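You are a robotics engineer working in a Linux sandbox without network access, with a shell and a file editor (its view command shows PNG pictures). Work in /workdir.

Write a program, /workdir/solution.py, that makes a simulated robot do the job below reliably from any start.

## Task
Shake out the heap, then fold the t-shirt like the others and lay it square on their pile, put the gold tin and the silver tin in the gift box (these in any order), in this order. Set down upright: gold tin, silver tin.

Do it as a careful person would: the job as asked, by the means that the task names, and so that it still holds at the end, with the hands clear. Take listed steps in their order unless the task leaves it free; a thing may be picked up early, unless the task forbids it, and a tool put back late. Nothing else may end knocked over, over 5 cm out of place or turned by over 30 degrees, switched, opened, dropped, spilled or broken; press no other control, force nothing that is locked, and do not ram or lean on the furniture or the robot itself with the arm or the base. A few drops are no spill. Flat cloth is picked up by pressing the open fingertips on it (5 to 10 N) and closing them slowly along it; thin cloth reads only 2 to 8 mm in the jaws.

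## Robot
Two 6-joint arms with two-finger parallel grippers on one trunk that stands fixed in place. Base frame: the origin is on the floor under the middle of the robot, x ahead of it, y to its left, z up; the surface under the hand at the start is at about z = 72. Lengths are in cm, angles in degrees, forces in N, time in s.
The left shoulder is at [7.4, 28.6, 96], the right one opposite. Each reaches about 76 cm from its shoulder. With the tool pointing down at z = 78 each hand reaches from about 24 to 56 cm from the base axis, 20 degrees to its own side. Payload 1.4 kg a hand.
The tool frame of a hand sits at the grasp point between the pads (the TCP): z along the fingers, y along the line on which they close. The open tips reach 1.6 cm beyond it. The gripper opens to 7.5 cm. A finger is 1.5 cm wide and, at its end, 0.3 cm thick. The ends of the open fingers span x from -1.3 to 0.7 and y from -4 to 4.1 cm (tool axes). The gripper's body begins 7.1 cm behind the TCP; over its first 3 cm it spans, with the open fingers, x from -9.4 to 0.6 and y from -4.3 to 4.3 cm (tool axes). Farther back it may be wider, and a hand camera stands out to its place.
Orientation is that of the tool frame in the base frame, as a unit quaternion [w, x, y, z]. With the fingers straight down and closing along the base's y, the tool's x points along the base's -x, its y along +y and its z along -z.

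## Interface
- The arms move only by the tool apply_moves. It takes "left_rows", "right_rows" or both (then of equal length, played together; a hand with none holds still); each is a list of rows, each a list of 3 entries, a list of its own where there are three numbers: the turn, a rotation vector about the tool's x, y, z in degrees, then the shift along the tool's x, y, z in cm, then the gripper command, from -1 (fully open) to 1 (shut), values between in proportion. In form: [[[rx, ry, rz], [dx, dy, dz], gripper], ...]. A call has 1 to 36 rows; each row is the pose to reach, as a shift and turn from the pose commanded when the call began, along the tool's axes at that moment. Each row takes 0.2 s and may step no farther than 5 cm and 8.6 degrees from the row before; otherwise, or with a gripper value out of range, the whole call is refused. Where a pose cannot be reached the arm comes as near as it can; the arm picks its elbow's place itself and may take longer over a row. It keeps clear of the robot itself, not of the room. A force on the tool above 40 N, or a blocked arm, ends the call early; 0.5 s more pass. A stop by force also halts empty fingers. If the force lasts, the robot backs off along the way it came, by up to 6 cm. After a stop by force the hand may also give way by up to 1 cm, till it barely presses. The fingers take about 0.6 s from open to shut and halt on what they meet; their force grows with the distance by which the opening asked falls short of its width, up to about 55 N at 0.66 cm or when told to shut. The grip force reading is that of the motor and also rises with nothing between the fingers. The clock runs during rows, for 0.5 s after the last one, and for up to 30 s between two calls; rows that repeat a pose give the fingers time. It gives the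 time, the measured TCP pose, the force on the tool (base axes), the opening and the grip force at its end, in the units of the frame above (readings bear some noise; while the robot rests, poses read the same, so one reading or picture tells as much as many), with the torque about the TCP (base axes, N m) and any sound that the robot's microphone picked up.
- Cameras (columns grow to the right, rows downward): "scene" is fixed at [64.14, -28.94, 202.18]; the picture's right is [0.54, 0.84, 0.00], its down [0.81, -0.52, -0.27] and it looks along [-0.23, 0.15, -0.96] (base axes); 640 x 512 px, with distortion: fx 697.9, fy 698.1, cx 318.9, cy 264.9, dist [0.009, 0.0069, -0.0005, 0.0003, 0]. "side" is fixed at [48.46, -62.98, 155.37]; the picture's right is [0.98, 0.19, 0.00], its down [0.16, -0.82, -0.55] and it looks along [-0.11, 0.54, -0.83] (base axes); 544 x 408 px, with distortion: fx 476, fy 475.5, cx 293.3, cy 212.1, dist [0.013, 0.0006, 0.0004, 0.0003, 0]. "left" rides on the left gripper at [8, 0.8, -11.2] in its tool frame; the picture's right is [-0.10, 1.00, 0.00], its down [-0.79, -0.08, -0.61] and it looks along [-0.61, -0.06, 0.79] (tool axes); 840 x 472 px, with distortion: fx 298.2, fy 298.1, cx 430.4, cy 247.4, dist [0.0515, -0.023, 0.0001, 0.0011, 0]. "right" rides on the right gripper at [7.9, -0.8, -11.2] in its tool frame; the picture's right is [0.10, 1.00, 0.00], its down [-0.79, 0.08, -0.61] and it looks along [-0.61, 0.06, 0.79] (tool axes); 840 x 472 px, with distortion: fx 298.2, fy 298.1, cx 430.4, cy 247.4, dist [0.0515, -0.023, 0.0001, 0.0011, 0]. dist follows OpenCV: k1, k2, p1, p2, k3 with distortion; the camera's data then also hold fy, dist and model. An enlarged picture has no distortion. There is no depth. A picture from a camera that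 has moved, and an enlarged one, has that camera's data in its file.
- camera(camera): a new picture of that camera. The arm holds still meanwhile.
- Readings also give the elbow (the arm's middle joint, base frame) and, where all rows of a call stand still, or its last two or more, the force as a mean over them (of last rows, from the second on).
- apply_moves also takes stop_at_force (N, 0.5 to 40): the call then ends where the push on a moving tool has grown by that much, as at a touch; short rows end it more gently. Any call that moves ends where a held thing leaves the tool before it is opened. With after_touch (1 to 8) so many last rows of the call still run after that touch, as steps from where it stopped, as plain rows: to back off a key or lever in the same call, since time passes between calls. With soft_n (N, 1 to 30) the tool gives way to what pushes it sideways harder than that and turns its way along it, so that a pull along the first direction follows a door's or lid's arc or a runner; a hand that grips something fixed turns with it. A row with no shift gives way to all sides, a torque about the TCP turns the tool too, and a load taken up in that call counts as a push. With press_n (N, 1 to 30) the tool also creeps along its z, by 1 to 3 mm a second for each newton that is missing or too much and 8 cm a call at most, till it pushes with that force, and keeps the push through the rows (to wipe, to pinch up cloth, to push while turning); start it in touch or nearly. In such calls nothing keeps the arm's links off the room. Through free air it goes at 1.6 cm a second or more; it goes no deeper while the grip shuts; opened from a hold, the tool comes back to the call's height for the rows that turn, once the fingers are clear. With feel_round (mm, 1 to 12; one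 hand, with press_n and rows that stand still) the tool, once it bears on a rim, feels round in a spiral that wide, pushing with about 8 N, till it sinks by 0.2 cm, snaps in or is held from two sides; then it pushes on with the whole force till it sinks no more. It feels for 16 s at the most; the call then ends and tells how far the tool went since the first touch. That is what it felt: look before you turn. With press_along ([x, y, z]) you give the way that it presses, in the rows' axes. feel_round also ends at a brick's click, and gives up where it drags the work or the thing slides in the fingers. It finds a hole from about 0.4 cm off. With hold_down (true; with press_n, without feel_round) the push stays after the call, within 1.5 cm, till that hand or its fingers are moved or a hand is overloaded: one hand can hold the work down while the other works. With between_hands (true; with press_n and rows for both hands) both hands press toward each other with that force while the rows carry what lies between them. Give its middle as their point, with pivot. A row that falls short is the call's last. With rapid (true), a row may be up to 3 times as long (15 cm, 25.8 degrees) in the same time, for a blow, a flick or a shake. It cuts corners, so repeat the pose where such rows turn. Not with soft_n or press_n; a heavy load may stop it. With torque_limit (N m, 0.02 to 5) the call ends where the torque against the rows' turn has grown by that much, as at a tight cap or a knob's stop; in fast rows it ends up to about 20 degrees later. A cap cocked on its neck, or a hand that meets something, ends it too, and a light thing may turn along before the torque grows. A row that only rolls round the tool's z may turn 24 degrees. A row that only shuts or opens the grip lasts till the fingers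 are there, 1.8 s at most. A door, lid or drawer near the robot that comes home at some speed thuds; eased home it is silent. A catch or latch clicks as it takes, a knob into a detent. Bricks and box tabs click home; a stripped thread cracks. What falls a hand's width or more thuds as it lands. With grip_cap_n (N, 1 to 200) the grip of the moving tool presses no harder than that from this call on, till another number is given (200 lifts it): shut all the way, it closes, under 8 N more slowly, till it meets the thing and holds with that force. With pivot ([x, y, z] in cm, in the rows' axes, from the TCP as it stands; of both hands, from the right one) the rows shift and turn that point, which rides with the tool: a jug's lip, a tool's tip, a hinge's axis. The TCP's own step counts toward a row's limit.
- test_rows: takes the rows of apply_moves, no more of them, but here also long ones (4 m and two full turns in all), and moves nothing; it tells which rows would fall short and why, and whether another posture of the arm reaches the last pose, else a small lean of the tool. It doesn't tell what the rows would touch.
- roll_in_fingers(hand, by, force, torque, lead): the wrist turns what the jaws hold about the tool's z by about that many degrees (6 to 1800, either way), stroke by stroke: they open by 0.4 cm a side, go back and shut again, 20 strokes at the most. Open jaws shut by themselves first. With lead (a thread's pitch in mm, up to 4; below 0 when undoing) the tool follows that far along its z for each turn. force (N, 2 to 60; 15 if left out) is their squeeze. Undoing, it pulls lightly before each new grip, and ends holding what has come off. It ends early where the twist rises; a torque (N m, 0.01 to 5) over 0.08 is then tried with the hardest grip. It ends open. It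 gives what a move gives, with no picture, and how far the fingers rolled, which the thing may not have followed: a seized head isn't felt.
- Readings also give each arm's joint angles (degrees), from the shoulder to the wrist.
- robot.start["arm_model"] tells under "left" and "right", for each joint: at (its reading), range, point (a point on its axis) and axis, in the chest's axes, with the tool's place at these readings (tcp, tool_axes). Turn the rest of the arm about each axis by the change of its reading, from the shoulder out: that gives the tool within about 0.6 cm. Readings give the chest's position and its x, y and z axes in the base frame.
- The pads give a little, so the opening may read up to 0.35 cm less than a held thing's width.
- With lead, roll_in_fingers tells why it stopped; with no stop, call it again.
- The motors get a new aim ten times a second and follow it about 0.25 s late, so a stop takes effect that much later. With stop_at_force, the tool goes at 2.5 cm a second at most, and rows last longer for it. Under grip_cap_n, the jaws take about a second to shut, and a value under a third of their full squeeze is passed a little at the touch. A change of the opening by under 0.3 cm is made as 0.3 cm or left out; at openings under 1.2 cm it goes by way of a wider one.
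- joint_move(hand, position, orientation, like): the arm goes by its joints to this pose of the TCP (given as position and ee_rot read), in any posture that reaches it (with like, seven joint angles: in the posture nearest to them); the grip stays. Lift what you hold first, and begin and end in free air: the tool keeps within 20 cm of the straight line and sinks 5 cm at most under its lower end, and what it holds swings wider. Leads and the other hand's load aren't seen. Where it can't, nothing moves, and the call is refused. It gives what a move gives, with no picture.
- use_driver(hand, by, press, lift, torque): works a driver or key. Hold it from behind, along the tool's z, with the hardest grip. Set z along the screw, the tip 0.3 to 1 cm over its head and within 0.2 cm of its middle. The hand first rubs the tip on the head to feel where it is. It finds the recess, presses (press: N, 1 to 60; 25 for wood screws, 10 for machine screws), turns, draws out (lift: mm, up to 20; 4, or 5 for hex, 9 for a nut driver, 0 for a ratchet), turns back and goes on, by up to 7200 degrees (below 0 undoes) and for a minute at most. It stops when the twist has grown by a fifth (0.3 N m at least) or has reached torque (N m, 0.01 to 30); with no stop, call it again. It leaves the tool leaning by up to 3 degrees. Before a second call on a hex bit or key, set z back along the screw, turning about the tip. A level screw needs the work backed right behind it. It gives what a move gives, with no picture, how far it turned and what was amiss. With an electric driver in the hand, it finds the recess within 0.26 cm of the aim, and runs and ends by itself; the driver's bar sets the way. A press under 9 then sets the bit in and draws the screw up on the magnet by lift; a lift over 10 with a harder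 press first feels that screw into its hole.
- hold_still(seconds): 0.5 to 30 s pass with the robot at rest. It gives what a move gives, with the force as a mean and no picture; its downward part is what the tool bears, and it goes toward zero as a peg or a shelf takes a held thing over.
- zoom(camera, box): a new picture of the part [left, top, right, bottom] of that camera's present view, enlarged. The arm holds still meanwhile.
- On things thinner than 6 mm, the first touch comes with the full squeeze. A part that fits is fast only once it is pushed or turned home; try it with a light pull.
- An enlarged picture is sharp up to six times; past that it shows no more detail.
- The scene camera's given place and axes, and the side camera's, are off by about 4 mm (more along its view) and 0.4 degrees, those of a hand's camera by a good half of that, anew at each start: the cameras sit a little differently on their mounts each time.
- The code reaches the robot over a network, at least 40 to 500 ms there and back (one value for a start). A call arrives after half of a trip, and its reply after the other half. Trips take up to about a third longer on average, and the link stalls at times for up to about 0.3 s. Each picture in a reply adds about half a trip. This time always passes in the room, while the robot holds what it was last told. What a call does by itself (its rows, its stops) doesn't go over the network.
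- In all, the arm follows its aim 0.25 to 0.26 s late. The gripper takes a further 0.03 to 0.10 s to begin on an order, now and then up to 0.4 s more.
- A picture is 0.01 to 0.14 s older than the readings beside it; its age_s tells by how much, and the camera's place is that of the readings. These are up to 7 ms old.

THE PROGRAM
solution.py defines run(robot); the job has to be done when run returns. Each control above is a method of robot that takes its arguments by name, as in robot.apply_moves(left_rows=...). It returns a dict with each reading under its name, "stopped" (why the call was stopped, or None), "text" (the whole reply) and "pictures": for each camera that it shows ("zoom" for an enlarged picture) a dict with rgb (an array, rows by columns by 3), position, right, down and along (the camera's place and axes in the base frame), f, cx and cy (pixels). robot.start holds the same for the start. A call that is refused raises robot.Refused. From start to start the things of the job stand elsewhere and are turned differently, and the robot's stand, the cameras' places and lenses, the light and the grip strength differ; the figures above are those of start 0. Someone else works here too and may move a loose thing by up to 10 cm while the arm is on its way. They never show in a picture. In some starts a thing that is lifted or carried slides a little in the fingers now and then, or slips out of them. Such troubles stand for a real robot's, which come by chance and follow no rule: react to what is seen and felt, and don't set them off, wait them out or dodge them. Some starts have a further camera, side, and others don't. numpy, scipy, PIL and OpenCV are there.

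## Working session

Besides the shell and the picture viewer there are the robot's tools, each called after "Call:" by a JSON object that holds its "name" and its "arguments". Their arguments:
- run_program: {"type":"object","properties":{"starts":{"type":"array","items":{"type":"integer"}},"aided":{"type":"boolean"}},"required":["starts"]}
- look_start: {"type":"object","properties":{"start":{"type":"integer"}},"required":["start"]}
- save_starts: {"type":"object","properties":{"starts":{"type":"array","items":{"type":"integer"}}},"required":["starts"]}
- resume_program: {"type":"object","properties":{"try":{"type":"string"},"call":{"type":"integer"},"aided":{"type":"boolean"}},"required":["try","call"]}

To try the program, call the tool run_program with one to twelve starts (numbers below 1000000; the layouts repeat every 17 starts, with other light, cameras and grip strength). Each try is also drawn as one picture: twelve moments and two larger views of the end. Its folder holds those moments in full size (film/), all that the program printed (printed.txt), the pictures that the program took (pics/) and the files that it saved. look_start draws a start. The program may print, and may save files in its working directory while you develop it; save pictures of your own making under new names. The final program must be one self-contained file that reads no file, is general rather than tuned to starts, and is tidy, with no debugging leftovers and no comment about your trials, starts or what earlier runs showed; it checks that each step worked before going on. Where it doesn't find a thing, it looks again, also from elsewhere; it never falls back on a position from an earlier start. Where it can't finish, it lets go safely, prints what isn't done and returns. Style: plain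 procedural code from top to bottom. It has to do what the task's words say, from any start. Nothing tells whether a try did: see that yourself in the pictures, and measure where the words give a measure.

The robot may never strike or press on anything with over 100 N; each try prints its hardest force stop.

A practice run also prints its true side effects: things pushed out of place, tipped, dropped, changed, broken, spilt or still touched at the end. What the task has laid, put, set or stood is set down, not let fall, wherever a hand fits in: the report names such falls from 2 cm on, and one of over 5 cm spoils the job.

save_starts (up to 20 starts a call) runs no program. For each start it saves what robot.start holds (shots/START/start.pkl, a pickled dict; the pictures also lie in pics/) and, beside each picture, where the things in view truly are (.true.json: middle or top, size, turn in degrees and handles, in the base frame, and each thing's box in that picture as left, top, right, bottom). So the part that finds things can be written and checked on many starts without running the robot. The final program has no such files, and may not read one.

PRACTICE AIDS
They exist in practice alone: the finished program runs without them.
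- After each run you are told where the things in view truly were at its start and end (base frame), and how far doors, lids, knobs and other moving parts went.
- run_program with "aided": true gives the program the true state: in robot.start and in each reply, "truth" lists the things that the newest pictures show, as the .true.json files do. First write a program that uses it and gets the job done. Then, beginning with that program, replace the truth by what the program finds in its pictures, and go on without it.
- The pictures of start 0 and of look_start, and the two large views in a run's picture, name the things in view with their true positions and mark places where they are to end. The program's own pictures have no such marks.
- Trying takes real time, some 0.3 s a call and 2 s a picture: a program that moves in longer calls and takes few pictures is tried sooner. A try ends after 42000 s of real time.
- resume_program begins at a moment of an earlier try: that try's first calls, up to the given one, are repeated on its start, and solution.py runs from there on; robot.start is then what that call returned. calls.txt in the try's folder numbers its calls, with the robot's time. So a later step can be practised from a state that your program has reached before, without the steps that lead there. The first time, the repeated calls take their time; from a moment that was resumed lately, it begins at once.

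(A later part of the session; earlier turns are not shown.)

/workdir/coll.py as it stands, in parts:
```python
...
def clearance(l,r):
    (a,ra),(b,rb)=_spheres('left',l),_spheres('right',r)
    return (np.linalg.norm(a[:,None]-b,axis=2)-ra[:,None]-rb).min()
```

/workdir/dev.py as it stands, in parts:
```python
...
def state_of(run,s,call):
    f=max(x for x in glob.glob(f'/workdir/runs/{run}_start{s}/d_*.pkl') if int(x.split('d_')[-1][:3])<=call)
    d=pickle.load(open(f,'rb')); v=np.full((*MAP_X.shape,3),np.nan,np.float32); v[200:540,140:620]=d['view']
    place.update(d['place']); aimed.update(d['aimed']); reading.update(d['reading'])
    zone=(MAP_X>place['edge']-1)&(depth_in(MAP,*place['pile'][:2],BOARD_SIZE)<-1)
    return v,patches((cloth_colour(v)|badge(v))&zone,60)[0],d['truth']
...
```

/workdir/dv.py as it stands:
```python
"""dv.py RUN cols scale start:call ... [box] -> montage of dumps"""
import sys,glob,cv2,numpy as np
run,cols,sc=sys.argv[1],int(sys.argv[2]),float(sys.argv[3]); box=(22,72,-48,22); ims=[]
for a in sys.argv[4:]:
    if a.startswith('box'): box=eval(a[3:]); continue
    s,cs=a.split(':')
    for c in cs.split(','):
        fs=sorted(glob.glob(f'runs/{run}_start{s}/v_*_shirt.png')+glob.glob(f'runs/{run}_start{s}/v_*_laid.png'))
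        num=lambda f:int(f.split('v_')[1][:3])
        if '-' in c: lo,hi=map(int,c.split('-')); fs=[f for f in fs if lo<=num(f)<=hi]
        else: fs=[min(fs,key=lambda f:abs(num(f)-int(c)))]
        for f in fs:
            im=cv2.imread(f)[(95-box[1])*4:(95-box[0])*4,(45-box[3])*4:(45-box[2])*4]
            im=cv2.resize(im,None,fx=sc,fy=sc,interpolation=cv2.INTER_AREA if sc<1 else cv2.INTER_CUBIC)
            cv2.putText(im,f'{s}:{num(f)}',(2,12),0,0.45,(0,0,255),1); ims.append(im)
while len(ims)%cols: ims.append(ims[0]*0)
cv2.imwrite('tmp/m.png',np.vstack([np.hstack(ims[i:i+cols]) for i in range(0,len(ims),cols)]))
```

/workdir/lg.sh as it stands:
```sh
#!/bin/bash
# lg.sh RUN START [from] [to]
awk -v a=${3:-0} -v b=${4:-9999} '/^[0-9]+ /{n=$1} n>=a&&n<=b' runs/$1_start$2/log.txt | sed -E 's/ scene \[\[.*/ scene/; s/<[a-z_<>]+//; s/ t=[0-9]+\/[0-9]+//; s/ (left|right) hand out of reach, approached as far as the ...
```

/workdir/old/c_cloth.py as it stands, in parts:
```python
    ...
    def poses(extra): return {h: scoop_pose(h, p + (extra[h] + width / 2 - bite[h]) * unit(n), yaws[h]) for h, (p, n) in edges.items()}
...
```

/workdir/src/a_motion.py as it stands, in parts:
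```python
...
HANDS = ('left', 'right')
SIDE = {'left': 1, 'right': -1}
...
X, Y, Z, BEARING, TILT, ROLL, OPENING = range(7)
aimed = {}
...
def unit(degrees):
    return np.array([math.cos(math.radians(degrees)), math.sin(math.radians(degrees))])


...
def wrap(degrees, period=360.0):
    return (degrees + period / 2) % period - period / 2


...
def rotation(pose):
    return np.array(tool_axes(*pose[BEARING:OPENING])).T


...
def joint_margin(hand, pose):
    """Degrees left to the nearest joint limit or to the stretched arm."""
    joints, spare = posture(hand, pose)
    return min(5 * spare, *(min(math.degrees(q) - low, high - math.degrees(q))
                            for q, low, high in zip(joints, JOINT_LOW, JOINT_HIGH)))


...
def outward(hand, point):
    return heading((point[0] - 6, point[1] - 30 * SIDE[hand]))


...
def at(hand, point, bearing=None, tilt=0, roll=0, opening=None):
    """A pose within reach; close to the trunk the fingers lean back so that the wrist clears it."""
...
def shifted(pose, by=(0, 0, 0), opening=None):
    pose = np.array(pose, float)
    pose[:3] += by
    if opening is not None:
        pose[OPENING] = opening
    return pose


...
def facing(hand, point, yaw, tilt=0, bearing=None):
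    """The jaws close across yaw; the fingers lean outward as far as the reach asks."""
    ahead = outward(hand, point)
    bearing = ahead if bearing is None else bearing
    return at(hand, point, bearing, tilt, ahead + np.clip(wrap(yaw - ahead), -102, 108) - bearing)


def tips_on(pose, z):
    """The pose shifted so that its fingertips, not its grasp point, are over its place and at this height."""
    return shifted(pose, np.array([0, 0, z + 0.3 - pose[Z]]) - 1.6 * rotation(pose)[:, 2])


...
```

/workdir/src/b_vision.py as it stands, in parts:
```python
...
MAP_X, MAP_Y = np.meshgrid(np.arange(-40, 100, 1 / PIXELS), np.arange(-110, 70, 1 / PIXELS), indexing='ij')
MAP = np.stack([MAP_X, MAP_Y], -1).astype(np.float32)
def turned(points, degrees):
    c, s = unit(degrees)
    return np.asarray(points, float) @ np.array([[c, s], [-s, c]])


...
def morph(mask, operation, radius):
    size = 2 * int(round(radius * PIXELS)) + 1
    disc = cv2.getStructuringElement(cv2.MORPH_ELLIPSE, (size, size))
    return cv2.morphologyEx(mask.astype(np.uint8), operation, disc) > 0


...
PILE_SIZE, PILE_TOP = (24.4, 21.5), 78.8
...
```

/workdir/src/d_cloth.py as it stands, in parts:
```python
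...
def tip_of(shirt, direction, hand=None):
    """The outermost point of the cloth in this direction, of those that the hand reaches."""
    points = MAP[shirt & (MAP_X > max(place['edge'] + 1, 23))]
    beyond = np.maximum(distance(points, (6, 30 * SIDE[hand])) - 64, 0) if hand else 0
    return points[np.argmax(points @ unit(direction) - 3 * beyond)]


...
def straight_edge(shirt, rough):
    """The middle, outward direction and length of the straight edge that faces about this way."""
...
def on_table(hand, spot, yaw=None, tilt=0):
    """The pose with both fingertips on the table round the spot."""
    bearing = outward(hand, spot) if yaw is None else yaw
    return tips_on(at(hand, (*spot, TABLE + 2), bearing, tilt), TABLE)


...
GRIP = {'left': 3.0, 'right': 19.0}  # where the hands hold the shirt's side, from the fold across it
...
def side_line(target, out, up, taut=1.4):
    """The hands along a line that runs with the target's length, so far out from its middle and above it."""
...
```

View /workdir/tmp/m.png

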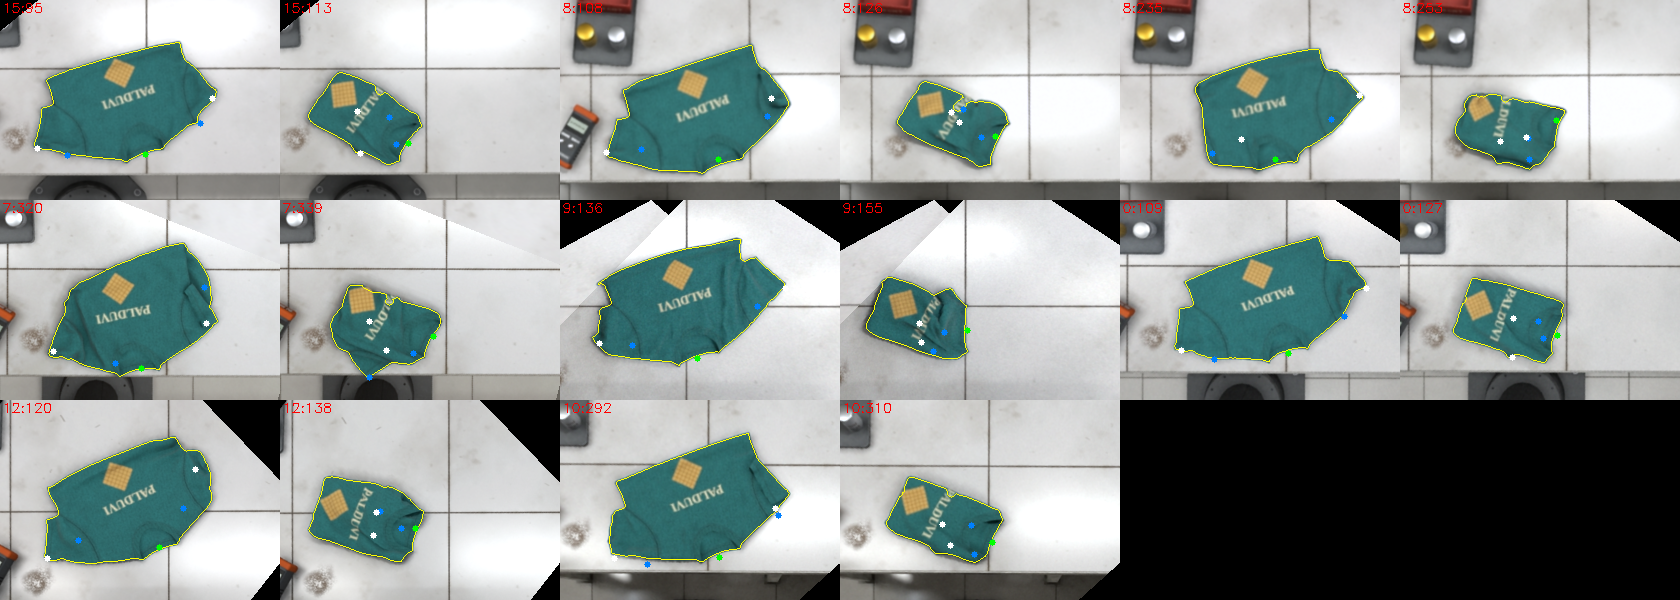

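```bash
cd /workdir
for s in 0 10; do echo == $s; grep -E '^board' runs/048_start$s/log.txt | sed -E 's/^board \[\[[^]]*\], [^]]*\] //; s/[][]//g; s/\.[0-9]+//g' | paste -sd'|'; done; for s in 9 12 15; do echo == $s; grep -E '^board' runs/048_start$s/log.txt | sed -E 's/^board \[\[[^]]*\], [^]]*\] //; s/[][]//g; s/\.[0-9]+//g' | paste -sd'|'; done; W=150 ./lg.sh 048 0 300 320;  W=150 ./lg.sh 048 10 400 420; grep -B1 -E 'TEXT.*(force|Force)' runs/048_start*/log.txt | cut -c1-260
```

```text
== 0
48, -82, 5 8|45, -73, -21 5|43, -62, -38 6|42, -52, -52 5|42, -41, -62 9|43, -37, -66 7|43, -36, -66 6|43, -36, -67 6|43, -36, -66 10|41, -40, -60 7|40, -43, -74 4|42, -41, -65 9|40, -45, -77 3|42, -42, -65 9|40, -45, -66 2|41, -42, -62 9|40, -45, -69 4|41, -43, -64 9|41, -46, -65 2|41, -43, -64 9|39, -46, -72 4|40, -44, -67 8|40, -47, -69 2|40, -44, -67 8|41, -48, -67 2|40, -44, -66 8
== 10
51, -71, 14 8|47, -59, -4 7|46, -47, -26 6|43, -38, -39 7|41, -29, -48 7|44, -22, -61 4|47, -30, -56 7|46, -30, -54 8|46, -30, -54 7|46, -30, -54 8|46, -30, -54 8|46, -30, -54 8|46, -30, -54 8|45, -30, -55 8|45, -30, -54 8|46, -30, -54 8|46, -30, -54 8|46, -30, -54 8|45, -30, -53 8|47, -42, -41 7|46, -55, -24 5|48, -65, -10 7|53, -72, 0 7|53, -72, 0 7|53, -72, 0 7|53, -72, 0 7|53, -72, 0 7|53, -72, 0 8
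== 9
41, -70, -19 6|44, -59, -40 6|43, -49, -54 7|41, -38, -64 9|41, -30, -71 6|41, -30, -70 7|43, -42, -63 9|43, -53, -50 9|42, -65, -35 5|43, -69, -25 8
== 12
38, -78, -22 7|46, -71, -40 6|46, -61, -57 6|44, -50, -69 9|42, -38, -75 10|34, -32, -78 3|41, -31, -77 8|40, -31, -78 4|41, -30, -77 7|40, -42, -67 9|42, -54, -59 8|45, -65, -47 5|45, -74, -34 6|41, -78, -22 7|39, -78, -21 8
== 15
47, -74, 0 8|44, -63, -23 6|42, -52, -41 6|41, -43, -52 8|42, -34, -62 9|43, -30, -67 4|43, -30, -67 3|43, -30, -67 4|43, -30, -68 3|42, -30, -67 5|43, -34, -62 7|43, -34, -62 10|42, -39, -57 6|43, -39, -56 12|42, -50, -44 10|43, -60, -29 6|46, -69, -15 9|48, -73, -4 8
300 slide_board right
board [[40.8, -45.8], -66.59] [[41.0, -42.8], -62.09] 9.03
301 drag_board r 32.8,-28.9,84.4,-12,35,40 e0.1,0.0,0.2 2° F0,-0,0 w0.00
302 drag_board r 33.3,-29.7,76.2,-12,35,40 e0.1,0.3,0.3 1° F0,-0,1 w0.00
303 drag_board right
304 drag_board r 32.7,-30.8,73.6,-12,33,40 e1.1,0.2,0.9 4° F-5,3,14 w0.00
305 drag_board right
306 drag_board r 31.0,-44.8,75.7,-31,24,74 e2.8,14.1,-1.2 25° F-1,3,10 w0.00
    TEXT  (row 2: the arm would meet the robot's body; short by 1.0 cm and 1.0 degrees)
307 drag_board r 33.7,-30.7,87.5,-7,37,35 e-0.9,-0.1,-12.9 2° F1,-0,2 w0.00
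    TEXT  (row 1: the arm would meet the robot's body; short by 1.2 cm and 0.0 degrees)
308 drag_board r 36.9,-30.8,75.1,-8,35,36 e-2.6,-0.4,-0.6 4° F-6,1,11 w0.00
309 slide_board r 27.9,-40.5,88.0,-26,0,0 e1.1,0.2,0.1 6° F-1,0,-0 w7.50
310 slide_board right
board [[40.6, -52.7], -49.16] [[40.5, -45.8], -69.16] 4.24
311 slide_board r 31.6,-32.5,88.0,-6,0,0 e0.0,-0.2,-0.0 1° F-1,0,-0 w7.50
312 slide_board right
board [[40.5, -45.8], -69.16] [[41.2, -43.2], -64.66] 9.18
313 drag_board r 33.7,-29.0,84.4,-15,35,40 e0.3,0.1,-0.0 2° F0,1,-0 w0.00
314 drag_board r 34.2,-29.9,76.2,-15,35,40 e0.3,0.0,0.4 1° F-1,1,0 w0.00
315 drag_board right
316 drag_board r 33.6,-31.1,73.6,-15,33,40 e1.1,0.3,0.9 4° F-5,4,14 w0.00
317 drag_board right
318 drag_board r 30.7,-45.7,75.7,-32,23,75 e3.7,14.7,-1.1 27° F-1,4,8 w0.00
    TEXT  (row 2: the arm would meet the robot's body; short by 1.0 cm and 1.0 degrees)
319 drag_board r 34.4,-31.0,87.6,-7,37,34 e-2.4,-0.4,-2.4 9° F-0,0,-1 w0.00
320 slide_board r 27.7,-41.2,88.0,-27,0,0 e0.2,-0.1,0.5 1° F-1,0,0 w7.47
400 drag_board right
401 drag_board r 37.2,-19.1,75.7,-5,26,40 e-0.4,-0.3,-0.8 2° F1,-0,-1 w0.00
402 drag_board r 36.8,-19.4,87.9,-5,26,40 e-0.2,0.2,-0.2 2° F-0,0,-1 w0.00
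403 slide_board r 34.1,-20.4,88.0,19,0,0 e0.2,-0.1,0.7 2° F-1,0,-1 w7.50
404 slide_board right
board [[45.9, -30.4], -54.71] [[46.0, -30.8], -54.21] 8.23
405 drag_board r 36.2,-18.1,84.5,-4,26,40 e0.1,0.2,-0.3 1° F1,-1,0 w0.00
406 drag_board r 36.8,-18.9,76.3,-4,26,40 e0.1,-0.2,0.7 1° F-0,-0,1 w0.00
407 drag_board right
408 drag_board r 36.5,-20.0,73.8,-4,25,40 e0.8,0.5,0.8 2° F-1,2,9 w0.00
409 drag_board right
410 drag_board r 37.2,-19.0,75.6,-5,26,40 e-0.3,-0.4,-0.9 3° F-0,2,2 w0.00
411 drag_board r 37.0,-19.4,87.7,-5,26,40 e-0.1,0.3,-0.1 2° F0,-1,-1 w0.00
412 slide_board r 34.1,-20.4,88.0,19,0,0 e0.1,0.1,0.6 2° F-1,-0,-1 w7.45
413 slide_board right
board [[45.9, -30.4], -54.6] [[46.0, -30.8], -54.6] 8.04
414 drag_board r 36.3,-18.1,84.5,-5,26,40 e0.0,0.0,-0.4 1° F1,1,1 w0.00
415 drag_board r 36.9,-18.9,76.3,-5,26,40 e0.5,0.1,0.7 1° F0,0,1 w0.00
416 drag_board right
417 drag_board r 36.6,-19.9,73.8,-5,24,40 e0.7,0.5,0.8 3° F-3,2,12 w0.00
418 drag_board right
419 drag_board r 37.3,-19.1,75.6,-5,26,40 e-0.2,-0.2,-0.6 2° F0,1,-0 w0.00
420 drag_board r 37.0,-19.2,88.0,-5,26,40 e-0.6,0.1,-0.2 2° F-1,0,-1 w0.00
runs/048_start4/log.txt-258 pinch<take_tip t=504/5279 l 64.9,-0.6,76.8,-26,44,0 e-1.6,2.2,0.3 2° F1,1,1 w3.02
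runs/048_start4/log.txt:    TEXT stopped in row 2 (left hand): the force on the tool passed its limit at 66 N (the readings are from after the  stopped in row 2 (left hand): the force on the tool passed its limit at 66 N (the readings are from after the stop);
--
runs/048_start9/log.txt-236 drag_board<slide_board t=461/4488 r 38.8,-29.9,75.2,-0,39,32 e-2.9,-0.1,-0.3 0° F-0,1,0 w0.00
runs/048_start9/log.txt:    TEXT stopped in row 2 (right hand): the force on the tool passed its limit at 46 N (the readings are from after the stopped in row 2 (right hand): the force on the tool passed its limit at 46 N (the readings are from after the stop)
```

```bash
cd /workdir; W=150 ./lg.sh 048 9 228 238; echo; W=150 ./lg.sh 048 0 250 272 | grep -v 'right$'; echo; W=150 ./lg.sh 048 15 226 262 | grep -v 'right$'; cat coll.py
```

```text
228 slide_board right
board [[41.2, -30.5], -71.45] [[41.8, -30.2], -70.95] 7.71
229 drag_board r 35.8,-15.3,84.4,-21,36,40 e0.5,0.1,0.2 1° F1,1,1 w0.00
230 drag_board r 36.1,-16.2,76.2,-21,36,40 e0.0,0.4,0.1 1° F-0,0,1 w0.00
231 drag_board right
232 drag_board r 35.7,-17.2,73.7,-21,34,40 e0.7,0.6,0.8 2° F-4,3,11 w0.00
233 drag_board right
234 drag_board r 33.0,-30.2,75.5,-9,36,40 e1.8,0.4,-0.8 6° F0,5,9 w0.00
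    TEXT  (row 8: the arm would meet the robot's body; short by 0.9 cm and 0.0 degrees)
235 drag_board r 34.8,-29.9,87.7,-9,36,40 e0.0,0.0,-13.0 6° F-0,4,10 w0.00
    TEXT  (row 1: the arm would meet the robot's body; short by 2.1 cm and 0.0 degrees)
236 drag_board r 38.8,-29.9,75.2,-0,39,32 e-2.9,-0.1,-0.3 0° F-0,1,0 w0.00
    TEXT stopped in row 2 (right hand): the force on the tool passed its limit at 46 N (the readings are from after the stopped in row 2 (right hand):
237 slide_board r 30.4,-28.2,88.0,4,-1,0 e-0.5,-0.0,-0.1 2° F-1,-0,-1 w7.48
238 slide_board right
board [[41.0, -40.0], -61.31] [[43.5, -42.0], -63.81] 9.19

250 set_down r 47.0,-5.0,80.0,31,30,-98 e0.7,0.6,1.3 1° F0,0,1 w0.32
251 let_go r 47.7,-4.4,81.6,31,30,-98 e0.0,0.0,-0.3 1° F1,1,2 w3.01
252 let_go r 47.8,-4.4,91.3,31,30,-98 e-0.6,-0.3,-1.5 1° F-1,-1,-1 w3.01
253 park r 22.0,-54.0,100.0,-56,8,0 e0.1,0.3,0.8 0° F-1,1,-2 w3.01
254 slide_board r 34.0,-24.3,88.0,11,0,0 e-0.2,-0.2,0.4 1° F-1,-0,-0 w7.50
board [[43.2, -36.2], -67.46] [[43.2, -36.0], -66.46] 10.05
256 drag_board r 36.2,-21.5,84.4,-16,35,40 e0.5,0.1,0.1 1° F1,1,1 w0.00
257 drag_board r 36.6,-22.4,76.2,-16,35,40 e0.1,0.1,0.0 1° F-0,1,1 w0.00
259 drag_board r 36.1,-23.6,73.7,-16,33,40 e0.9,0.6,0.9 3° F-6,4,15 w0.00
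261 drag_board r 30.9,-36.4,75.7,-14,27,55 e3.5,7.7,-1.1 16° F2,2,7 w0.00
    TEXT  (row 5: the arm would meet the robot's body; short by 1.7 cm and 2.0 degrees)
262 drag_board r 34.4,-28.8,87.5,1,37,32 e-2.8,-1.1,-2.7 11° F-1,-1,-1 w0.00
263 slide_board r 28.5,-33.4,88.0,-9,-5,0 e0.2,0.0,0.4 2° F-2,-1,-1 w7.45
board [[40.9, -44.9], -52.41] [[41.0, -40.5], -60.91] 7.83
265 drag_board r 32.6,-26.8,84.4,-11,35,40 e0.3,0.0,0.1 1° F0,-0,0 w0.00
266 drag_board r 33.0,-27.7,76.2,-11,35,40 e0.3,0.1,0.3 1° F-0,1,1 w0.00
268 drag_board r 32.6,-29.0,73.6,-11,33,40 e1.2,0.5,0.9 4° F-5,2,15 w0.00
270 drag_board r 31.3,-42.6,75.7,-26,24,70 e2.5,14.0,-1.2 23° F-0,2,11 w0.00
    TEXT  (row 1: the arm would meet the robot's body; short by 0.5 cm and 1.0 degrees)
271 drag_board r 33.7,-28.6,87.5,-5,37,35 e-0.2,-0.1,-12.9 1° F2,2,3 w0.00
    TEXT  (row 1: the arm would meet the robot's body; short by 1.5 cm and 0.0 degrees)
272 drag_board r 37.5,-28.7,75.1,-5,37,35 e-2.3,-0.7,-0.6 4° F-7,1,16 w0.00

226 zoom side
word [2.6, 12.7] -76.31 -69.96
ONPILE [0.1, -0.5] -2.86 out 1.66 [9.5, 8.75, 7.25, 10.5]
TRUE {'name': 'teal promo t-shirt', 'centre': [42.8, -29.4, 80.5], 'corners': [[56.1, -36.1, 79.5], [44.2, -16.8, 81.5], [29.7, -22.0, 80.7], [41.2, -
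227 slide_board r 34.2,-18.9,88.0,22,0,0 e-0.3,0.1,1.1 2° F-2,-0,-1 w7.50
board [[43.0, -30.2], -68.35] [[42.8, -30.2], -67.85] 5.92
229 drag_board r 36.0,-15.6,84.4,-18,35,40 e0.7,0.3,0.4 2° F-0,-1,0 w0.00
230 drag_board r 36.4,-16.5,76.2,-18,35,40 e0.1,0.5,-0.2 2° F0,-0,0 w0.00
232 drag_board r 36.0,-17.6,73.7,-18,33,40 e0.8,0.4,0.7 4° F-3,3,9 w0.00
234 drag_board r 30.4,-30.4,75.5,-1,29,40 e3.5,7.0,-1.1 13° F1,2,6 w0.00
    TEXT  (row 5: the arm would meet the robot's body; short by 1.4 cm and 2.0 degrees)
235 drag_board r 34.0,-23.4,87.3,1,38,29 e-0.0,-0.0,-13.0 0° F1,3,6 w0.00
    TEXT  (row 1: the arm would meet the robot's body; short by 2.1 cm and 0.0 degrees)
236 drag_board r 37.9,-23.4,74.8,1,38,29 e-1.6,-0.8,-0.6 3° F-6,3,16 w0.00
237 slide_board r 28.1,-28.3,88.0,4,-6,0 e-0.2,-0.2,-0.5 9° F-1,-1,0 w7.49
board [[40.2, -39.2], -53.92] [[43.0, -34.5], -62.92] 7.47
239 slide_board r 32.8,-23.2,88.0,14,0,0 e-0.2,-0.3,0.0 1° F-0,0,0 w7.49
board [[43.0, -34.5], -62.92] [[43.8, -34.8], -62.92] 10.59
241 drag_board r 35.8,-20.7,84.4,-13,34,40 e0.7,0.5,0.3 1° F1,0,2 w0.00
242 drag_board r 36.3,-21.6,76.2,-13,34,40 e-0.2,-0.1,-0.1 1° F0,-0,0 w0.00
244 drag_board r 35.8,-22.8,73.7,-13,32,40 e0.9,0.4,0.7 2° F-2,0,6 w0.00
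246 drag_board r 30.6,-35.6,75.5,-13,26,58 e3.4,7.3,-1.2 17° F2,4,7 w0.00
    TEXT  (row 5: the arm would meet the robot's body; short by 1.5 cm and 2.0 degrees)
247 drag_board r 34.0,-28.3,87.2,3,37,34 e-1.4,-0.5,-12.9 3° F2,0,4 w0.00
    TEXT  (row 1: the arm would meet the robot's body; short by 1.2 cm and 0.0 degrees)
248 drag_board r 36.6,-28.7,74.8,1,34,36 e-2.1,-0.4,-0.6 4° F-6,3,15 w0.00
249 slide_board r 28.1,-32.7,88.0,-7,-6,0 e0.3,0.1,-0.2 7° F-2,-0,-0 w7.50
board [[41.3, -43.4], -48.06] [[42.5, -39.0], -57.06] 6.22
251 slide_board r 31.0,-27.8,88.0,5,0,0 e-0.3,-0.2,-0.2 2° F0,0,0 w7.50
board [[42.5, -39.0], -57.06] [[43.2, -39.0], -56.56] 12.24
253 drag_board r 33.8,-26.0,84.4,-7,35,40 e0.5,0.1,0.0 2° F1,2,-0 w0.00
254 drag_board r 34.4,-26.8,76.2,-7,35,40 e0.3,0.2,0.4 1° F0,-0,1 w0.00
256 drag_board r 33.8,-27.9,73.6,-7,32,40 e1.1,0.2,0.7 3° F-1,2,6 w0.00
258 drag_board r 32.1,-41.5,75.5,-24,23,74 e-0.4,-0.2,-0.5 0° F-0,1,-2 w0.00
259 drag_board r 31.7,-41.7,88.0,-24,23,74 e-0.5,0.1,-0.2 1° F-0,1,-2 w0.00
260 slide_board r 29.0,-37.7,88.0,-18,-4,0 e0.3,-0.1,0.3 0° F-1,0,-1 w7.50
board [[42.9, -48.4], -43.09] [[42.5, -50.0], -44.09] 10.58
262 drag_board r 30.7,-39.0,84.6,-20,24,66 e0.2,-0.0,0.1 1° F1,0,-0 w0.00
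_Q=np.array([[-7.1,-4.1,-6.9,1.3],[10.1,4.1,-10.9,2.4],[-6,4.2,-2.9,1.7],[-2.3,-3.6,-9.7,1.1],[-6.1,1.8,-17.5,5.5],[0,0,-2,1.5],[8,-1,-11,2.5],[-5,0,-9,4.3]])
def _spheres(hand,pose):
    (swing,sh,el,wr,_,_),_=posture(hand,pose); a=unit(-SIDE[hand]*math.degrees(swing)); R=rotation(pose)
    j=np.cumsum([(2,96),UPPER_ARM*np.array([math.sin(sh),math.cos(sh)]),FOREARM*np.array([math.sin(sh+el-.24),math.cos(sh+el-.24)])],0)
    J=np.array([[*(np.array((6,30*SIDE[hand]))+a*r),z] for r,z in j]); p=pose[:3]
    pts=[J[1]+(J[2]-J[1])*t for t in (0,.25,.5,.75,1)]+[p-4.4*R[:,0]-16.6*R[:,2]]+[p+R@(x,SIDE[hand]*y,z) for x,y,z,_ in _Q]
    return np.array(pts),np.array([3.3]*4+[6.5,4.9]+list(_Q[:,3]))
def clearance(l,r):
    (a,ra),(b,rb)=_spheres('left',l),_spheres('right',r)
    return (np.linalg.norm(a[:,None]-b,axis=2)-ra[:,None]-rb).min()
```

```bash
cd /workdir; python3 dv.py 048 8 0.68 4:148-219 10:41-108 13:119-174 10:134-196 'box(18,75,-48,24)'; W=170 ./lg.sh 048 4 202 218 | grep -v -E '(left|right|side)$'
```

```text
LAID 38.65 ['H1:15', 'H0:7']
hem? 17.65 True False
hem? 17.87 True False
hem? 11.17 True False
203 lower l 31.0,0.3,76.0,-50,0,38 e-0.3,1.1,0.4 10° F-0,-5,1 w0.29 | r 31.0,-34.3,76.0,-10,0,22 e0.2,-0.9,0.1 6° F-0,5,1 w0.20
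204 reaches test_rows
take right S2:11
205 let_go r 31.2,-35.2,76.4,-10,0,22 e-0.1,-1.9,-0.2 0° F0,-0,1 w3.02
206 let_go r 31.0,-37.1,86.1,-10,0,22 e-0.4,-0.0,-0.7 0° F-0,-0,0 w3.02
207 pinch r 53.7,-16.1,78.9,16,8,0 e0.7,-0.8,1.4 2° F1,0,1 w7.51
misfit right [53.9, -16.0] [-0.2, 0.2] 39.83
209 pinch r 53.4,-15.8,77.1,16,8,0 e0.1,0.1,-0.1 2° F0,-0,1 w3.02
210 pinch r 53.4,-15.8,76.4,16,8,0 e-0.9,-0.1,-2.0 1° F2,1,-1 w0.03
211 carry l 48.0,1.0,123.0,-35,68,23 e-0.3,1.2,-1.6 2° F-1,0,-4 w0.26 | r 48.0,-35.0,123.0,-7,58,19 e-0.2,1.0,1.4 1° F2,0,2 w0.03
212 carry l 48.0,3.4,123.0,-32,66,20 e0.2,-0.2,0.4 1° F-2,2,-3 w0.26 | r 48.0,-37.4,123.0,-10,58,22 e0.4,-0.4,-0.8 1° F0,0,1 w0.03
213 carry l 48.0,5.8,123.0,-30,66,18 e0.4,-0.1,-1.1 3° F-0,-1,-1 w0.26 | r 48.0,-39.8,123.0,-13,58,25 e-0.3,0.4,0.8 1° F-1,1,-2 w0.03
214 carry l 48.0,7.8,123.0,-28,64,16 e-0.5,-0.0,1.4 1° F-1,0,-3 w0.26 | r 48.0,-41.8,123.0,-16,58,28 e-0.2,0.0,0.1 1° F-0,0,2 w0.03
215 carry l 48.0,10.0,123.0,-25,64,13 e0.2,-0.1,-1.5 3° F1,-1,2 w0.26 | r 48.0,-44.0,123.0,-18,60,30 e0.2,0.0,-0.4 0° F-1,0,1 w0.03
spread 53.92 1.5
216 shake l 48.0,10.0,123.0,-25,64,13 e0.0,0.1,0.2 1° F-1,0,-2 w0.26 | r 48.0,-44.0,123.0,-18,60,30 e0.8,-0.4,0.7 2° F-1,-1,-0 w0.03
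217 carry l 28.0,9.5,82.0,-43,-6,31 e0.5,-0.6,0.3 2° F1,-1,1 w0.26 | r 28.0,-43.5,82.0,-31,0,43 e0.3,-0.4,-0.4 2° F0,-0,1 w0.03
218 see_shirt scene
```

View /workdir/tmp/m.png

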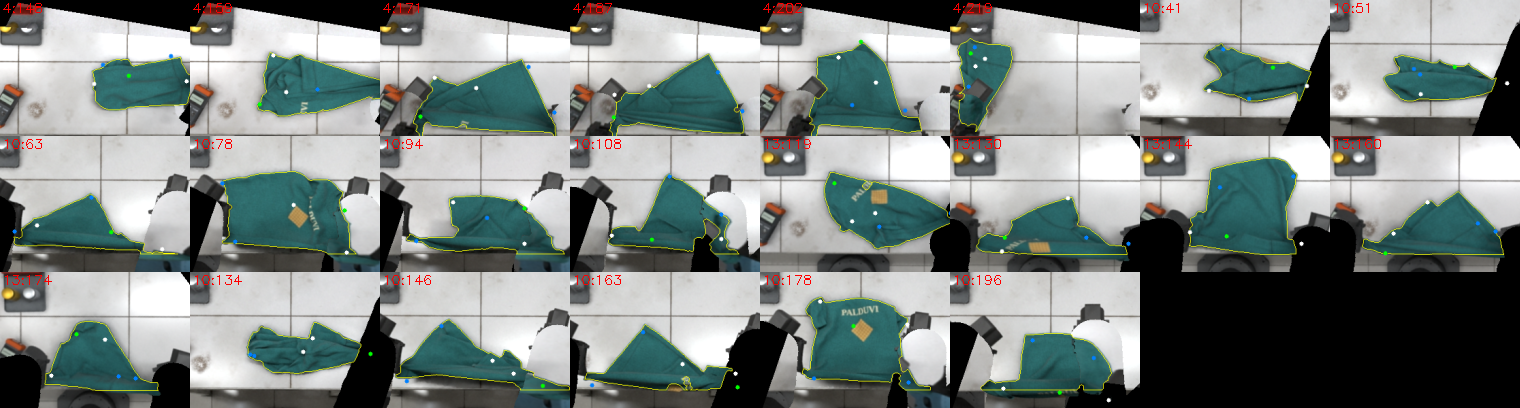

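```bash
cd /workdir; cat runs/048_start*/log.txt runs/038_start*/log.txt | grep -E '^[0-9]+ (pinch|drag_board)' | grep -oE 'w0\.[0-9]+' | sort | uniq -c | awk '{printf "%s:%s ", substr($2,2), $1}' | cut -c1-700; echo
cat > tmp/lean.py <<'E'
import sys; sys.path.insert(0,'/workdir')
from dev import *
import itertools
BODY=np.array([(x,y,z,0) for x in (-9.4,0.6) for y in (-4.3,4.3) for z in (-7.1,-10.1)]+[(9,1,-11,2.8),(-4.4,0,-16.6,5.5)])
def low(p):
    P=p[:3]+BODY[:,:3]@rotation(p).T; z=P[:,2]-BODY[:,3]; i=z.argmin(); return z[i],P[i,1]-p[1]
def line(target,out,up,yaws,ll,rl,taut=2.5,lb=-55):
    centre,direction,level=target; poses={}
    for hand in HANDS:
        spot=centre+turned((GRIP[hand]-PILE_SIZE[0]/2-SIDE[hand]*taut/2,out),direction)
        ahead=outward(hand,spot)
        lean=(ll,min(ahead,lb)) if hand=='left' else (rl,ahead+np.interp(up,(12,32),(50,15)))
        poses[hand]=tips_on(facing(hand,(*spot,level+up+1),yaws[hand],*lean),level+up)
    return poses
path=[(-2,35.5),(10,24),(17,18),(14,11),(5,4.8),(-5.4,3.5),(-10,2.8)]
for y in (-5,2):
  for ll,rl,lb in ((38,17,-55),(22,30,-55),(22,30,-80),(15,30,-80),(20,25,-80),(22,35,-55),(10,35,-80)):
    o=[]
    for w in path:
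        p=line((np.array([44,y]),-105,72),*w,{'left':75,'right':75},ll,rl,2.5 if w[0]>-6 else 0,lb)
        o.append('%.1f/%d,%d'%(clearance(p['left'],p['right']),joint_margin('left',p['left']),joint_margin('right',p['right'])))
    print(y,ll,rl,lb,' '.join(o),'low %.1f dy %.0f'%low(p['left']),'rlow %.1f'%low(p['right'])[0])
print('retake')
for ang in (-95,-105,-120):
 for lt,lb,rt in ((36,0,12),(24,0,12),(20,0,22),(15,0,25),(25,40,20)):
    c=np.array([44,-2]); l=on_table('left',c+turned((3-12.2,-9.7),ang),ang,lt); r=on_table('right',c+turned((19-12.2,-6.5),ang),ang+180,rt)
    if lb: l=tips_on(at('left',(*(c+turned((3-12.2,-9.7),ang)),74),ang+lb,lt,-lb),72)
    print(ang,lt,lb,rt,['%.1f'%clearance(shifted(l,(0,0,u)),shifted(r,(0,0,2.5))) for u in (10,5,2.5,0)],'low %.1f dy %.0f'%low(l),int(joint_margin('left',l)),int(joint_margin('right',r)))
E
python3 tmp/lean.py
```

```text
0.00:788 0.03:1 0.09:1 0.13:1 0.15:1 0.17:4 0.18:4 0.19:12 0.20:13 0.21:8 0.22:10 0.23:19 0.24:5 0.25:5 0.26:10 0.27:12 0.28:11 0.29:11 0.30:13 0.31:8 0.32:9 0.33:3 0.34:14 0.35:5 0.36:5 0.37:8 0.38:13 0.39:3 0.40:9 0.41:7 0.42:13 0.43:4 0.44:10 0.45:2 0.46:12 0.47:5 0.48:7 0.49:7 0.50:1 0.52:4 0.53:4 0.54:1 0.55:1 0.56:1 0.60:2 0.61:3 0.62:2 0.64:2 0.65:2 0.66:2 0.67:1 0.68:1 0.70:3 0.71:1 0.73:1 0.74:1 0.76:5 0.81:1 0.84:1 0.85:1 0.87:1 

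-5 38 17 -55 7.7/18,13 7.0/18,13 9.6/17,14 7.6/19,16 7.8/18,52 8.1/18,59 6.4/19,54 low 76.4 dy 12 rlow 81.9
-5 22 30 -55 6.2/12,18 7.3/17,36 10.0/17,20 8.3/17,34 6.7/19,62 7.1/18,50 5.8/19,46 low 79.8 dy 12 rlow 78.9
-5 22 30 -80 10.5/11,18 13.3/15,36 16.7/6,20 15.8/14,34 8.2/22,62 8.4/21,50 6.6/22,46 low 79.3 dy 12 rlow 78.9
-5 15 30 -80 10.8/13,18 13.1/14,36 16.7/5,20 16.0/15,34 6.5/21,62 6.7/20,50 4.9/21,46 low 80.8 dy 12 rlow 78.9
-5 20 25 -80 10.1/11,13 12.7/15,28 16.3/6,14 15.0/14,27 6.9/22,61 7.1/21,53 5.3/22,49 low 79.8 dy 12 rlow 80.1
-5 22 35 -55 6.8/12,25 7.9/17,44 10.6/17,28 9.1/17,41 7.6/19,59 8.0/18,47 6.7/19,43 low 79.8 dy 12 rlow 77.7
-5 10 35 -80 11.2/11,25 14.0/15,44 17.3/6,28 16.6/14,41 6.2/20,59 6.3/18,47 4.5/19,43 low 81.9 dy 11 rlow 77.7
2 38 17 -55 8.4/28,13 8.1/26,14 10.5/17,16 9.0/26,14 8.0/27,40 8.2/29,58 6.4/28,61 low 76.2 dy 12 rlow 82.0
2 22 30 -55 6.9/13,15 7.0/16,24 10.3/17,15 7.5/15,20 7.0/28,58 7.3/29,63 5.4/27,60 low 79.7 dy 12 rlow 79.2
2 22 30 -80 12.2/10,15 13.2/13,24 17.5/8,15 15.6/13,20 8.3/30,58 8.4/32,63 6.2/30,60 low 79.3 dy 12 rlow 79.2
2 15 30 -80 12.4/11,15 13.4/14,24 17.5/9,15 15.9/14,20 6.6/29,58 6.7/30,63 4.4/28,60 low 80.8 dy 12 rlow 79.2
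2 20 25 -80 12.1/10,13 12.5/13,14 17.6/8,16 14.8/13,14 7.0/30,51 7.0/31,66 4.9/30,63 low 79.7 dy 12 rlow 80.3
2 22 35 -55 7.5/13,24 7.7/16,34 10.5/17,16 8.4/15,27 7.9/28,59 8.2/29,58 6.3/27,56 low 79.7 dy 12 rlow 78.0
2 10 35 -80 12.9/10,24 13.9/13,34 17.6/8,16 16.5/13,27 6.3/28,59 6.3/28,58 4.1/26,56 low 81.9 dy 11 rlow 78.0
retake
-95 36 0 12 ['5.6', '5.3', '5.9', '6.1'] low 74.4 dy 14 50 64
-95 24 0 12 ['4.1', '4.0', '4.7', '4.8'] low 77.4 dy 13 56 64
-95 20 0 22 ['5.5', '5.6', '5.2', '5.6'] low 78.3 dy 12 58 59
-95 15 0 25 ['5.5', '5.2', '5.1', '5.6'] low 79.3 dy 11 60 56
-95 25 40 20 ['5.3', '5.1', '5.6', '5.7'] low 78.3 dy 12 42 60
-105 36 0 12 ['5.6', '5.3', '5.9', '6.1'] low 74.4 dy 13 37 66
-105 24 0 12 ['4.1', '4.0', '4.7', '4.8'] low 77.4 dy 12 42 66
-105 20 0 22 ['5.5', '5.6', '5.2', '5.6'] low 78.3 dy 12 44 56
-105 15 0 25 ['5.5', '5.2', '5.1', '5.6'] low 79.3 dy 11 46 53
-105 25 40 20 ['5.3', '5.1', '5.6', '5.7'] low 78.3 dy 12 44 58
-120 36 0 12 ['5.6', '5.3', '5.9', '6.1'] low 74.4 dy 11 14 67
-120 24 0 12 ['4.1', '4.0', '4.7', '4.8'] low 77.4 dy 10 21 67
-120 20 0 22 ['5.5', '5.6', '5.2', '5.6'] low 78.3 dy 10 23 55
-120 15 0 25 ['5.5', '5.2', '5.1', '5.6'] low 79.3 dy 9 26 52
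-120 25 40 20 ['5.3', '5.1', '5.6', '5.7'] low 78.3 dy 11 26 58
```

```bash
cd /workdir; cat > tmp/feas.py <<'E'
import sys; sys.path.insert(0,'/workdir')
from dev import *
for h in HANDS: aimed[h]=np.zeros(7)
path=[(-7,35.5),(3,24),(11.5,18.5),(12,16),(10.5,10),(5,4.8),(-5.4,3.5),(-10,2.8)]
for d in (-90,-80,-70,-60,-50,-40):
  print('dir',d)
  for y in (-26,-31,-36,-39):
    o=[]
    for x in (39,42,45,48):
        aimed['left'][BEARING]=d; aimed['right'][BEARING]=d+180
        ps=[side_line((np.array([x,y]),d,PILE_TOP),*w,2.5) for w in path]
        yawerr=max(abs(wrap(p[h][BEARING]+p[h][ROLL]-d,180)) for p in ps[-2:] for h in HANDS)
        o.append('c%4.1f l%3d r%3d t%2d/%2d y%2d'%(min(clearance(p['left'],p['right']) for p in ps),min(joint_margin('left',p['left']) for p in ps),min(joint_margin('right',p['right']) for p in ps),max(p['left'][TILT] for p in ps[2:]),ps[-1]['left'][TILT],yawerr))
    print(y,' | '.join(o))
E
python3 tmp/feas.py; W=190 ./lg.sh 048 12 195 208 | grep -v -E '(left|right|side)$'
```

```text
dir -90
-26 c 8.0 l 18 r 12 t52/38 y 0 | c 8.0 l 18 r 12 t58/38 y 0 | c 8.0 l 18 r 12 t64/38 y 0 | c 7.9 l 20 r 13 t70/38 y 0
-31 c 7.6 l 19 r 11 t62/38 y 3 | c 7.9 l 19 r 11 t68/38 y 1 | c 7.8 l 20 r 12 t74/38 y 0 | c 7.8 l 20 r 13 t82/38 y 0
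-36 c 7.4 l 20 r 11 t74/38 y13 | c 7.3 l 18 r 12 t80/38 y10 | c 7.4 l 18 r 11 t96/40 y 7 | c 7.8 l 10 r 11 t96/44 y 5
-39 c 7.5 l 19 r 11 t84/42 y18 | c 7.7 l 16 r 11 t100/44 y15 | c 8.1 l-72 r 11 t96/48 y12 | c 7.9 l-84 r 11 t82/52 y10
dir -80
-26 c 8.0 l 18 r 12 t48/38 y 4 | c 7.9 l 17 r 12 t52/38 y 3 | c 7.8 l 18 r 12 t58/38 y 2 | c 7.8 l 18 r 11 t64/38 y 1
-31 c 7.3 l 17 r 10 t56/38 y15 | c 7.6 l 19 r 11 t62/38 y13 | c 7.3 l 20 r 11 t66/38 y11 | c 7.4 l 19 r 11 t74/38 y 9
-36 c 7.4 l 18 r 12 t66/38 y24 | c 7.6 l 18 r 11 t72/40 y21 | c 8.0 l 20 r 11 t78/44 y19 | c 8.0 l 18 r 11 t88/46 y17
-39 c 8.0 l 20 r 11 t74/46 y29 | c 8.4 l 19 r 11 t80/48 y26 | c 8.6 l 19 r 11 t90/50 y23 | c 8.9 l 11 r 11 t90/54 y21
dir -70
-26 c 7.5 l 16 r 11 t44/38 y16 | c 7.4 l 16 r 11 t48/38 y15 | c 7.4 l 18 r 11 t52/38 y14 | c 7.5 l 19 r 11 t58/38 y13
-31 c 7.4 l 17 r 11 t52/38 y26 | c 7.4 l 19 r 11 t56/38 y24 | c 7.4 l 19 r 11 t60/38 y22 | c 7.6 l 20 r 11 t66/40 y20
-36 c 7.4 l 18 r 11 t60/42 y34 | c 7.8 l 18 r 11 t64/44 y32 | c 8.3 l 18 r 11 t70/48 y29 | c 8.6 l 19 r 12 t78/50 y27
-39 c 8.0 l 19 r 11 t66/50 y39 | c 8.4 l 19 r 11 t72/52 y36 | c 8.9 l 20 r 11 t78/56 y33 | c 9.4 l 19 r 11 t86/60 y31
dir -60
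-26 c 7.6 l 16 r 12 t38/38 y27 | c 7.5 l 17 r 11 t44/38 y26 | c 7.5 l 19 r 11 t48/38 y25 | c 7.2 l 18 r 12 t52/38 y24
-31 c 7.1 l 18 r 11 t46/38 y36 | c 7.2 l 18 r 11 t50/38 y34 | c 7.4 l 18 r 11 t56/40 y32 | c 7.9 l 19 r 12 t60/44 y31
-36 c 7.3 l 18 r 11 t54/46 y44 | c 7.8 l 20 r 11 t60/50 y41 | c 8.2 l 19 r 12 t64/52 y39 | c 8.7 l 20 r 11 t70/56 y37
-39 c 7.9 l 19 r 11 t60/54 y48 | c 8.5 l 19 r 11 t66/58 y45 | c 9.1 l 21 r 11 t70/62 y43 | c 9.6 l 20 r 11 t76/66 y41
dir -50
-26 c 7.1 l 17 r 12 t38/38 y37 | c 7.2 l 16 r 11 t38/38 y36 | c 7.1 l 17 r 11 t44/38 y35 | c 7.2 l 18 r 12 t48/38 y34
-31 c 6.6 l 18 r 11 t42/40 y46 | c 6.8 l 18 r 11 t46/42 y44 | c 7.4 l 17 r 11 t50/46 y42 | c 7.7 l 18 r 12 t56/48 y40
-36 c 7.3 l 18 r 11 t52/52 y53 | c 7.8 l 19 r 11 t56/56 y51 | c 8.2 l 19 r 11 t58/58 y48 | c 8.6 l 19 r 12 t64/62 y47
-39 c 7.4 l 19 r 11 t62/62 y57 | c 8.3 l 20 r 11 t66/66 y54 | c 8.8 l 19 r 11 t70/70 y52 | c 9.1 l 20 r 11 t74/74 y50
dir -40
-26 c 6.4 l 18 r 11 t38/38 y47 | c 6.4 l 16 r 11 t38/38 y45 | c 6.4 l 16 r 11 t38/38 y44 | c 6.7 l 16 r 12 t44/42 y43
-31 c 6.4 l 17 r 11 t46/46 y54 | c 6.7 l 17 r 11 t48/48 y53 | c 7.0 l 17 r 11 t50/50 y51 | c 7.3 l 18 r 12 t54/54 y50
-36 c 6.8 l 17 r 11 t60/60 y61 | c 7.2 l 19 r 11 t62/62 y59 | c 7.6 l 19 r 11 t66/66 y57 | c 8.0 l 18 r 12 t72/72 y56
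-39 c 7.3 l 19 r 11 t72/72 y65 | c 7.7 l 20 r 12 t76/76 y63 | c 8.2 l 16 r 11 t76/76 y61 | c 8.4 l 10 r 12 t76/76 y59
195 pinch r 33.2,-3.5,78.9,73,12,0 e0.4,0.3,0.4 1° F-1,-1,1 w7.49
misfit right [33.3, -3.2] [0.5, 0.5] 29.39
197 pinch r 33.7,-3.0,77.1,73,12,0 e-0.0,-0.0,-0.1 1° F-0,-0,1 w6.54
198 pinch r 36.8,-3.9,76.4,73,12,0 e-0.5,0.1,-1.3 1° F-0,1,0 w0.70
199 pinch l 38.1,13.1,78.6,-107,36,0 e0.3,0.3,0.6 1° F0,-0,0 w7.49
misfit left [37.8, 12.2] [-0.0, -0.5] 78.33
201 pinch l 38.1,12.6,76.8,-107,36,0 e0.2,-0.1,0.1 1° F1,-0,0 w6.54
202 pinch l 41.2,11.6,76.1,-107,36,0 e-0.5,-0.4,-0.8 1° F0,-0,-1 w0.73
203 carry l 44.6,11.0,109.6,-55,38,-52 e-0.0,-0.1,-0.5 2° F-1,-0,-1 w0.70 | r 40.1,-6.1,109.7,50,31,23 e0.3,0.5,-0.2 1° F0,2,-3 w0.70
204 carry l 31.6,-20.9,115.3,-63,66,-12 e-0.2,0.3,0.1 1° F1,-1,-2 w0.70 | r 36.3,-38.0,115.9,1,35,93 e-0.3,0.7,-0.3 4° F-2,3,-0 w0.70
205 carry l 49.4,-16.3,96.0,-55,54,-20 e-0.3,-0.7,1.6 2° F0,-1,0 w0.70 | r 54.2,-33.9,96.3,39,43,65 e-0.5,-0.0,1.2 2° F-0,0,0 w0.70
206 carry l 32.4,-21.1,83.9,-63,38,-12 e1.1,-0.2,-0.7 3° F2,-4,-1 w0.70 | r 37.5,-38.0,84.2,36,13,58 e0.2,0.0,-0.6 3° F1,2,0 w0.70
207 see_pile scene
208 zoom scene
TROUBLE folding the shirt onto the pile the chest is not on top
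```

```bash
cd /workdir; cat > tmp/hf.py <<'E'
import sys; sys.path.insert(0,'/workdir')
from dev import *
for s,a,b in ((0,97,109),(8,96,108),(9,123,136),(10,280,292),(12,108,120),(15,83,95)):
    o=[]
    for c,r in ((a,180),(b,20)):
        v,sh,t=state_of('048',s,c); m,ang,L=straight_edge(sh,r)
        dep=lambda p:-(np.array(p[:2])-m)@unit(ang)
        P=turned(MAP[sh]-m,-ang); mid=abs(P[:,1])<8
        o.append('hem %.1f %.1f neck %.1f tips %.1f'%(dep(t['own_corners'][0]),dep(t['own_corners'][1]),dep(t['neck']),-P[mid,0].min()))
    print(s,' -> '.join(o))
print('badge')
for s,c in ((0,70),(8,68),(9,94),(10,252),(12,80),(15,56),(4,85),(7,59),(7,135),(7,256),(8,174),(8,301),(11,69),(11,171),(11,281),(13,52),(13,227),(13,321),(10,178)):
    v,sh,t=state_of('048',s,c); warm=(v[...,0]>1.15*v[...,2])&(v[...,0]>0.35)&morph(sh,cv2.MORPH_ERODE,1)
    print(s,c,'%.1f'%(warm.sum()/16), 'from hem %.0f'%(tip_of(sh,0)[0]-MAP_X[warm].max()) if warm.any() else '',end=' | ')
E
python3 tmp/hf.py; python3 dv.py 048 5 1.9 0:196-231 15:191-226 9:197-226 12:207 'box(24,66,-54,-12)'
```

```text
0 hem 21.6 20.7 neck 24.1 tips 24.9 -> hem 21.3 21.2 neck 25.5 tips 26.2
8 hem 22.1 19.2 neck 27.3 tips 25.5 -> hem 18.3 16.1 neck 24.6 tips 26.7
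9 hem 21.3 20.0 neck 25.0 tips 25.5 -> hem 17.9 19.3 neck 26.6 tips 27.2
10 hem 21.8 19.2 neck 23.7 tips 25.2 -> hem 22.0 22.1 neck 26.7 tips 26.6
12 hem 22.6 18.6 neck 25.0 tips 24.7 -> hem 18.2 15.7 neck 25.0 tips 26.4
15 hem 21.8 20.5 neck 24.8 tips 24.6 -> hem 21.4 20.4 neck 25.2 tips 25.9
badge
0 70 3.6 from hem 23 | 8 68 7.0 from hem 24 | 9 94 10.6 from hem 24 | 10 252 0.0  | 12 80 6.1 from hem 22 | 15 56 7.0 from hem 23 | 4 85 0.0  | 7 59 0.0  | 7 135 0.0  | 7 256 0.0  | 8 174 0.0  | 8 301 0.0  | 11 69 0.0  | 11 171 0.0  | 11 281 0.0  | 13 52 0.0  | 13 227 0.0  | 13 321 0.0  | 10 178 35.8 from hem 8 | 
```

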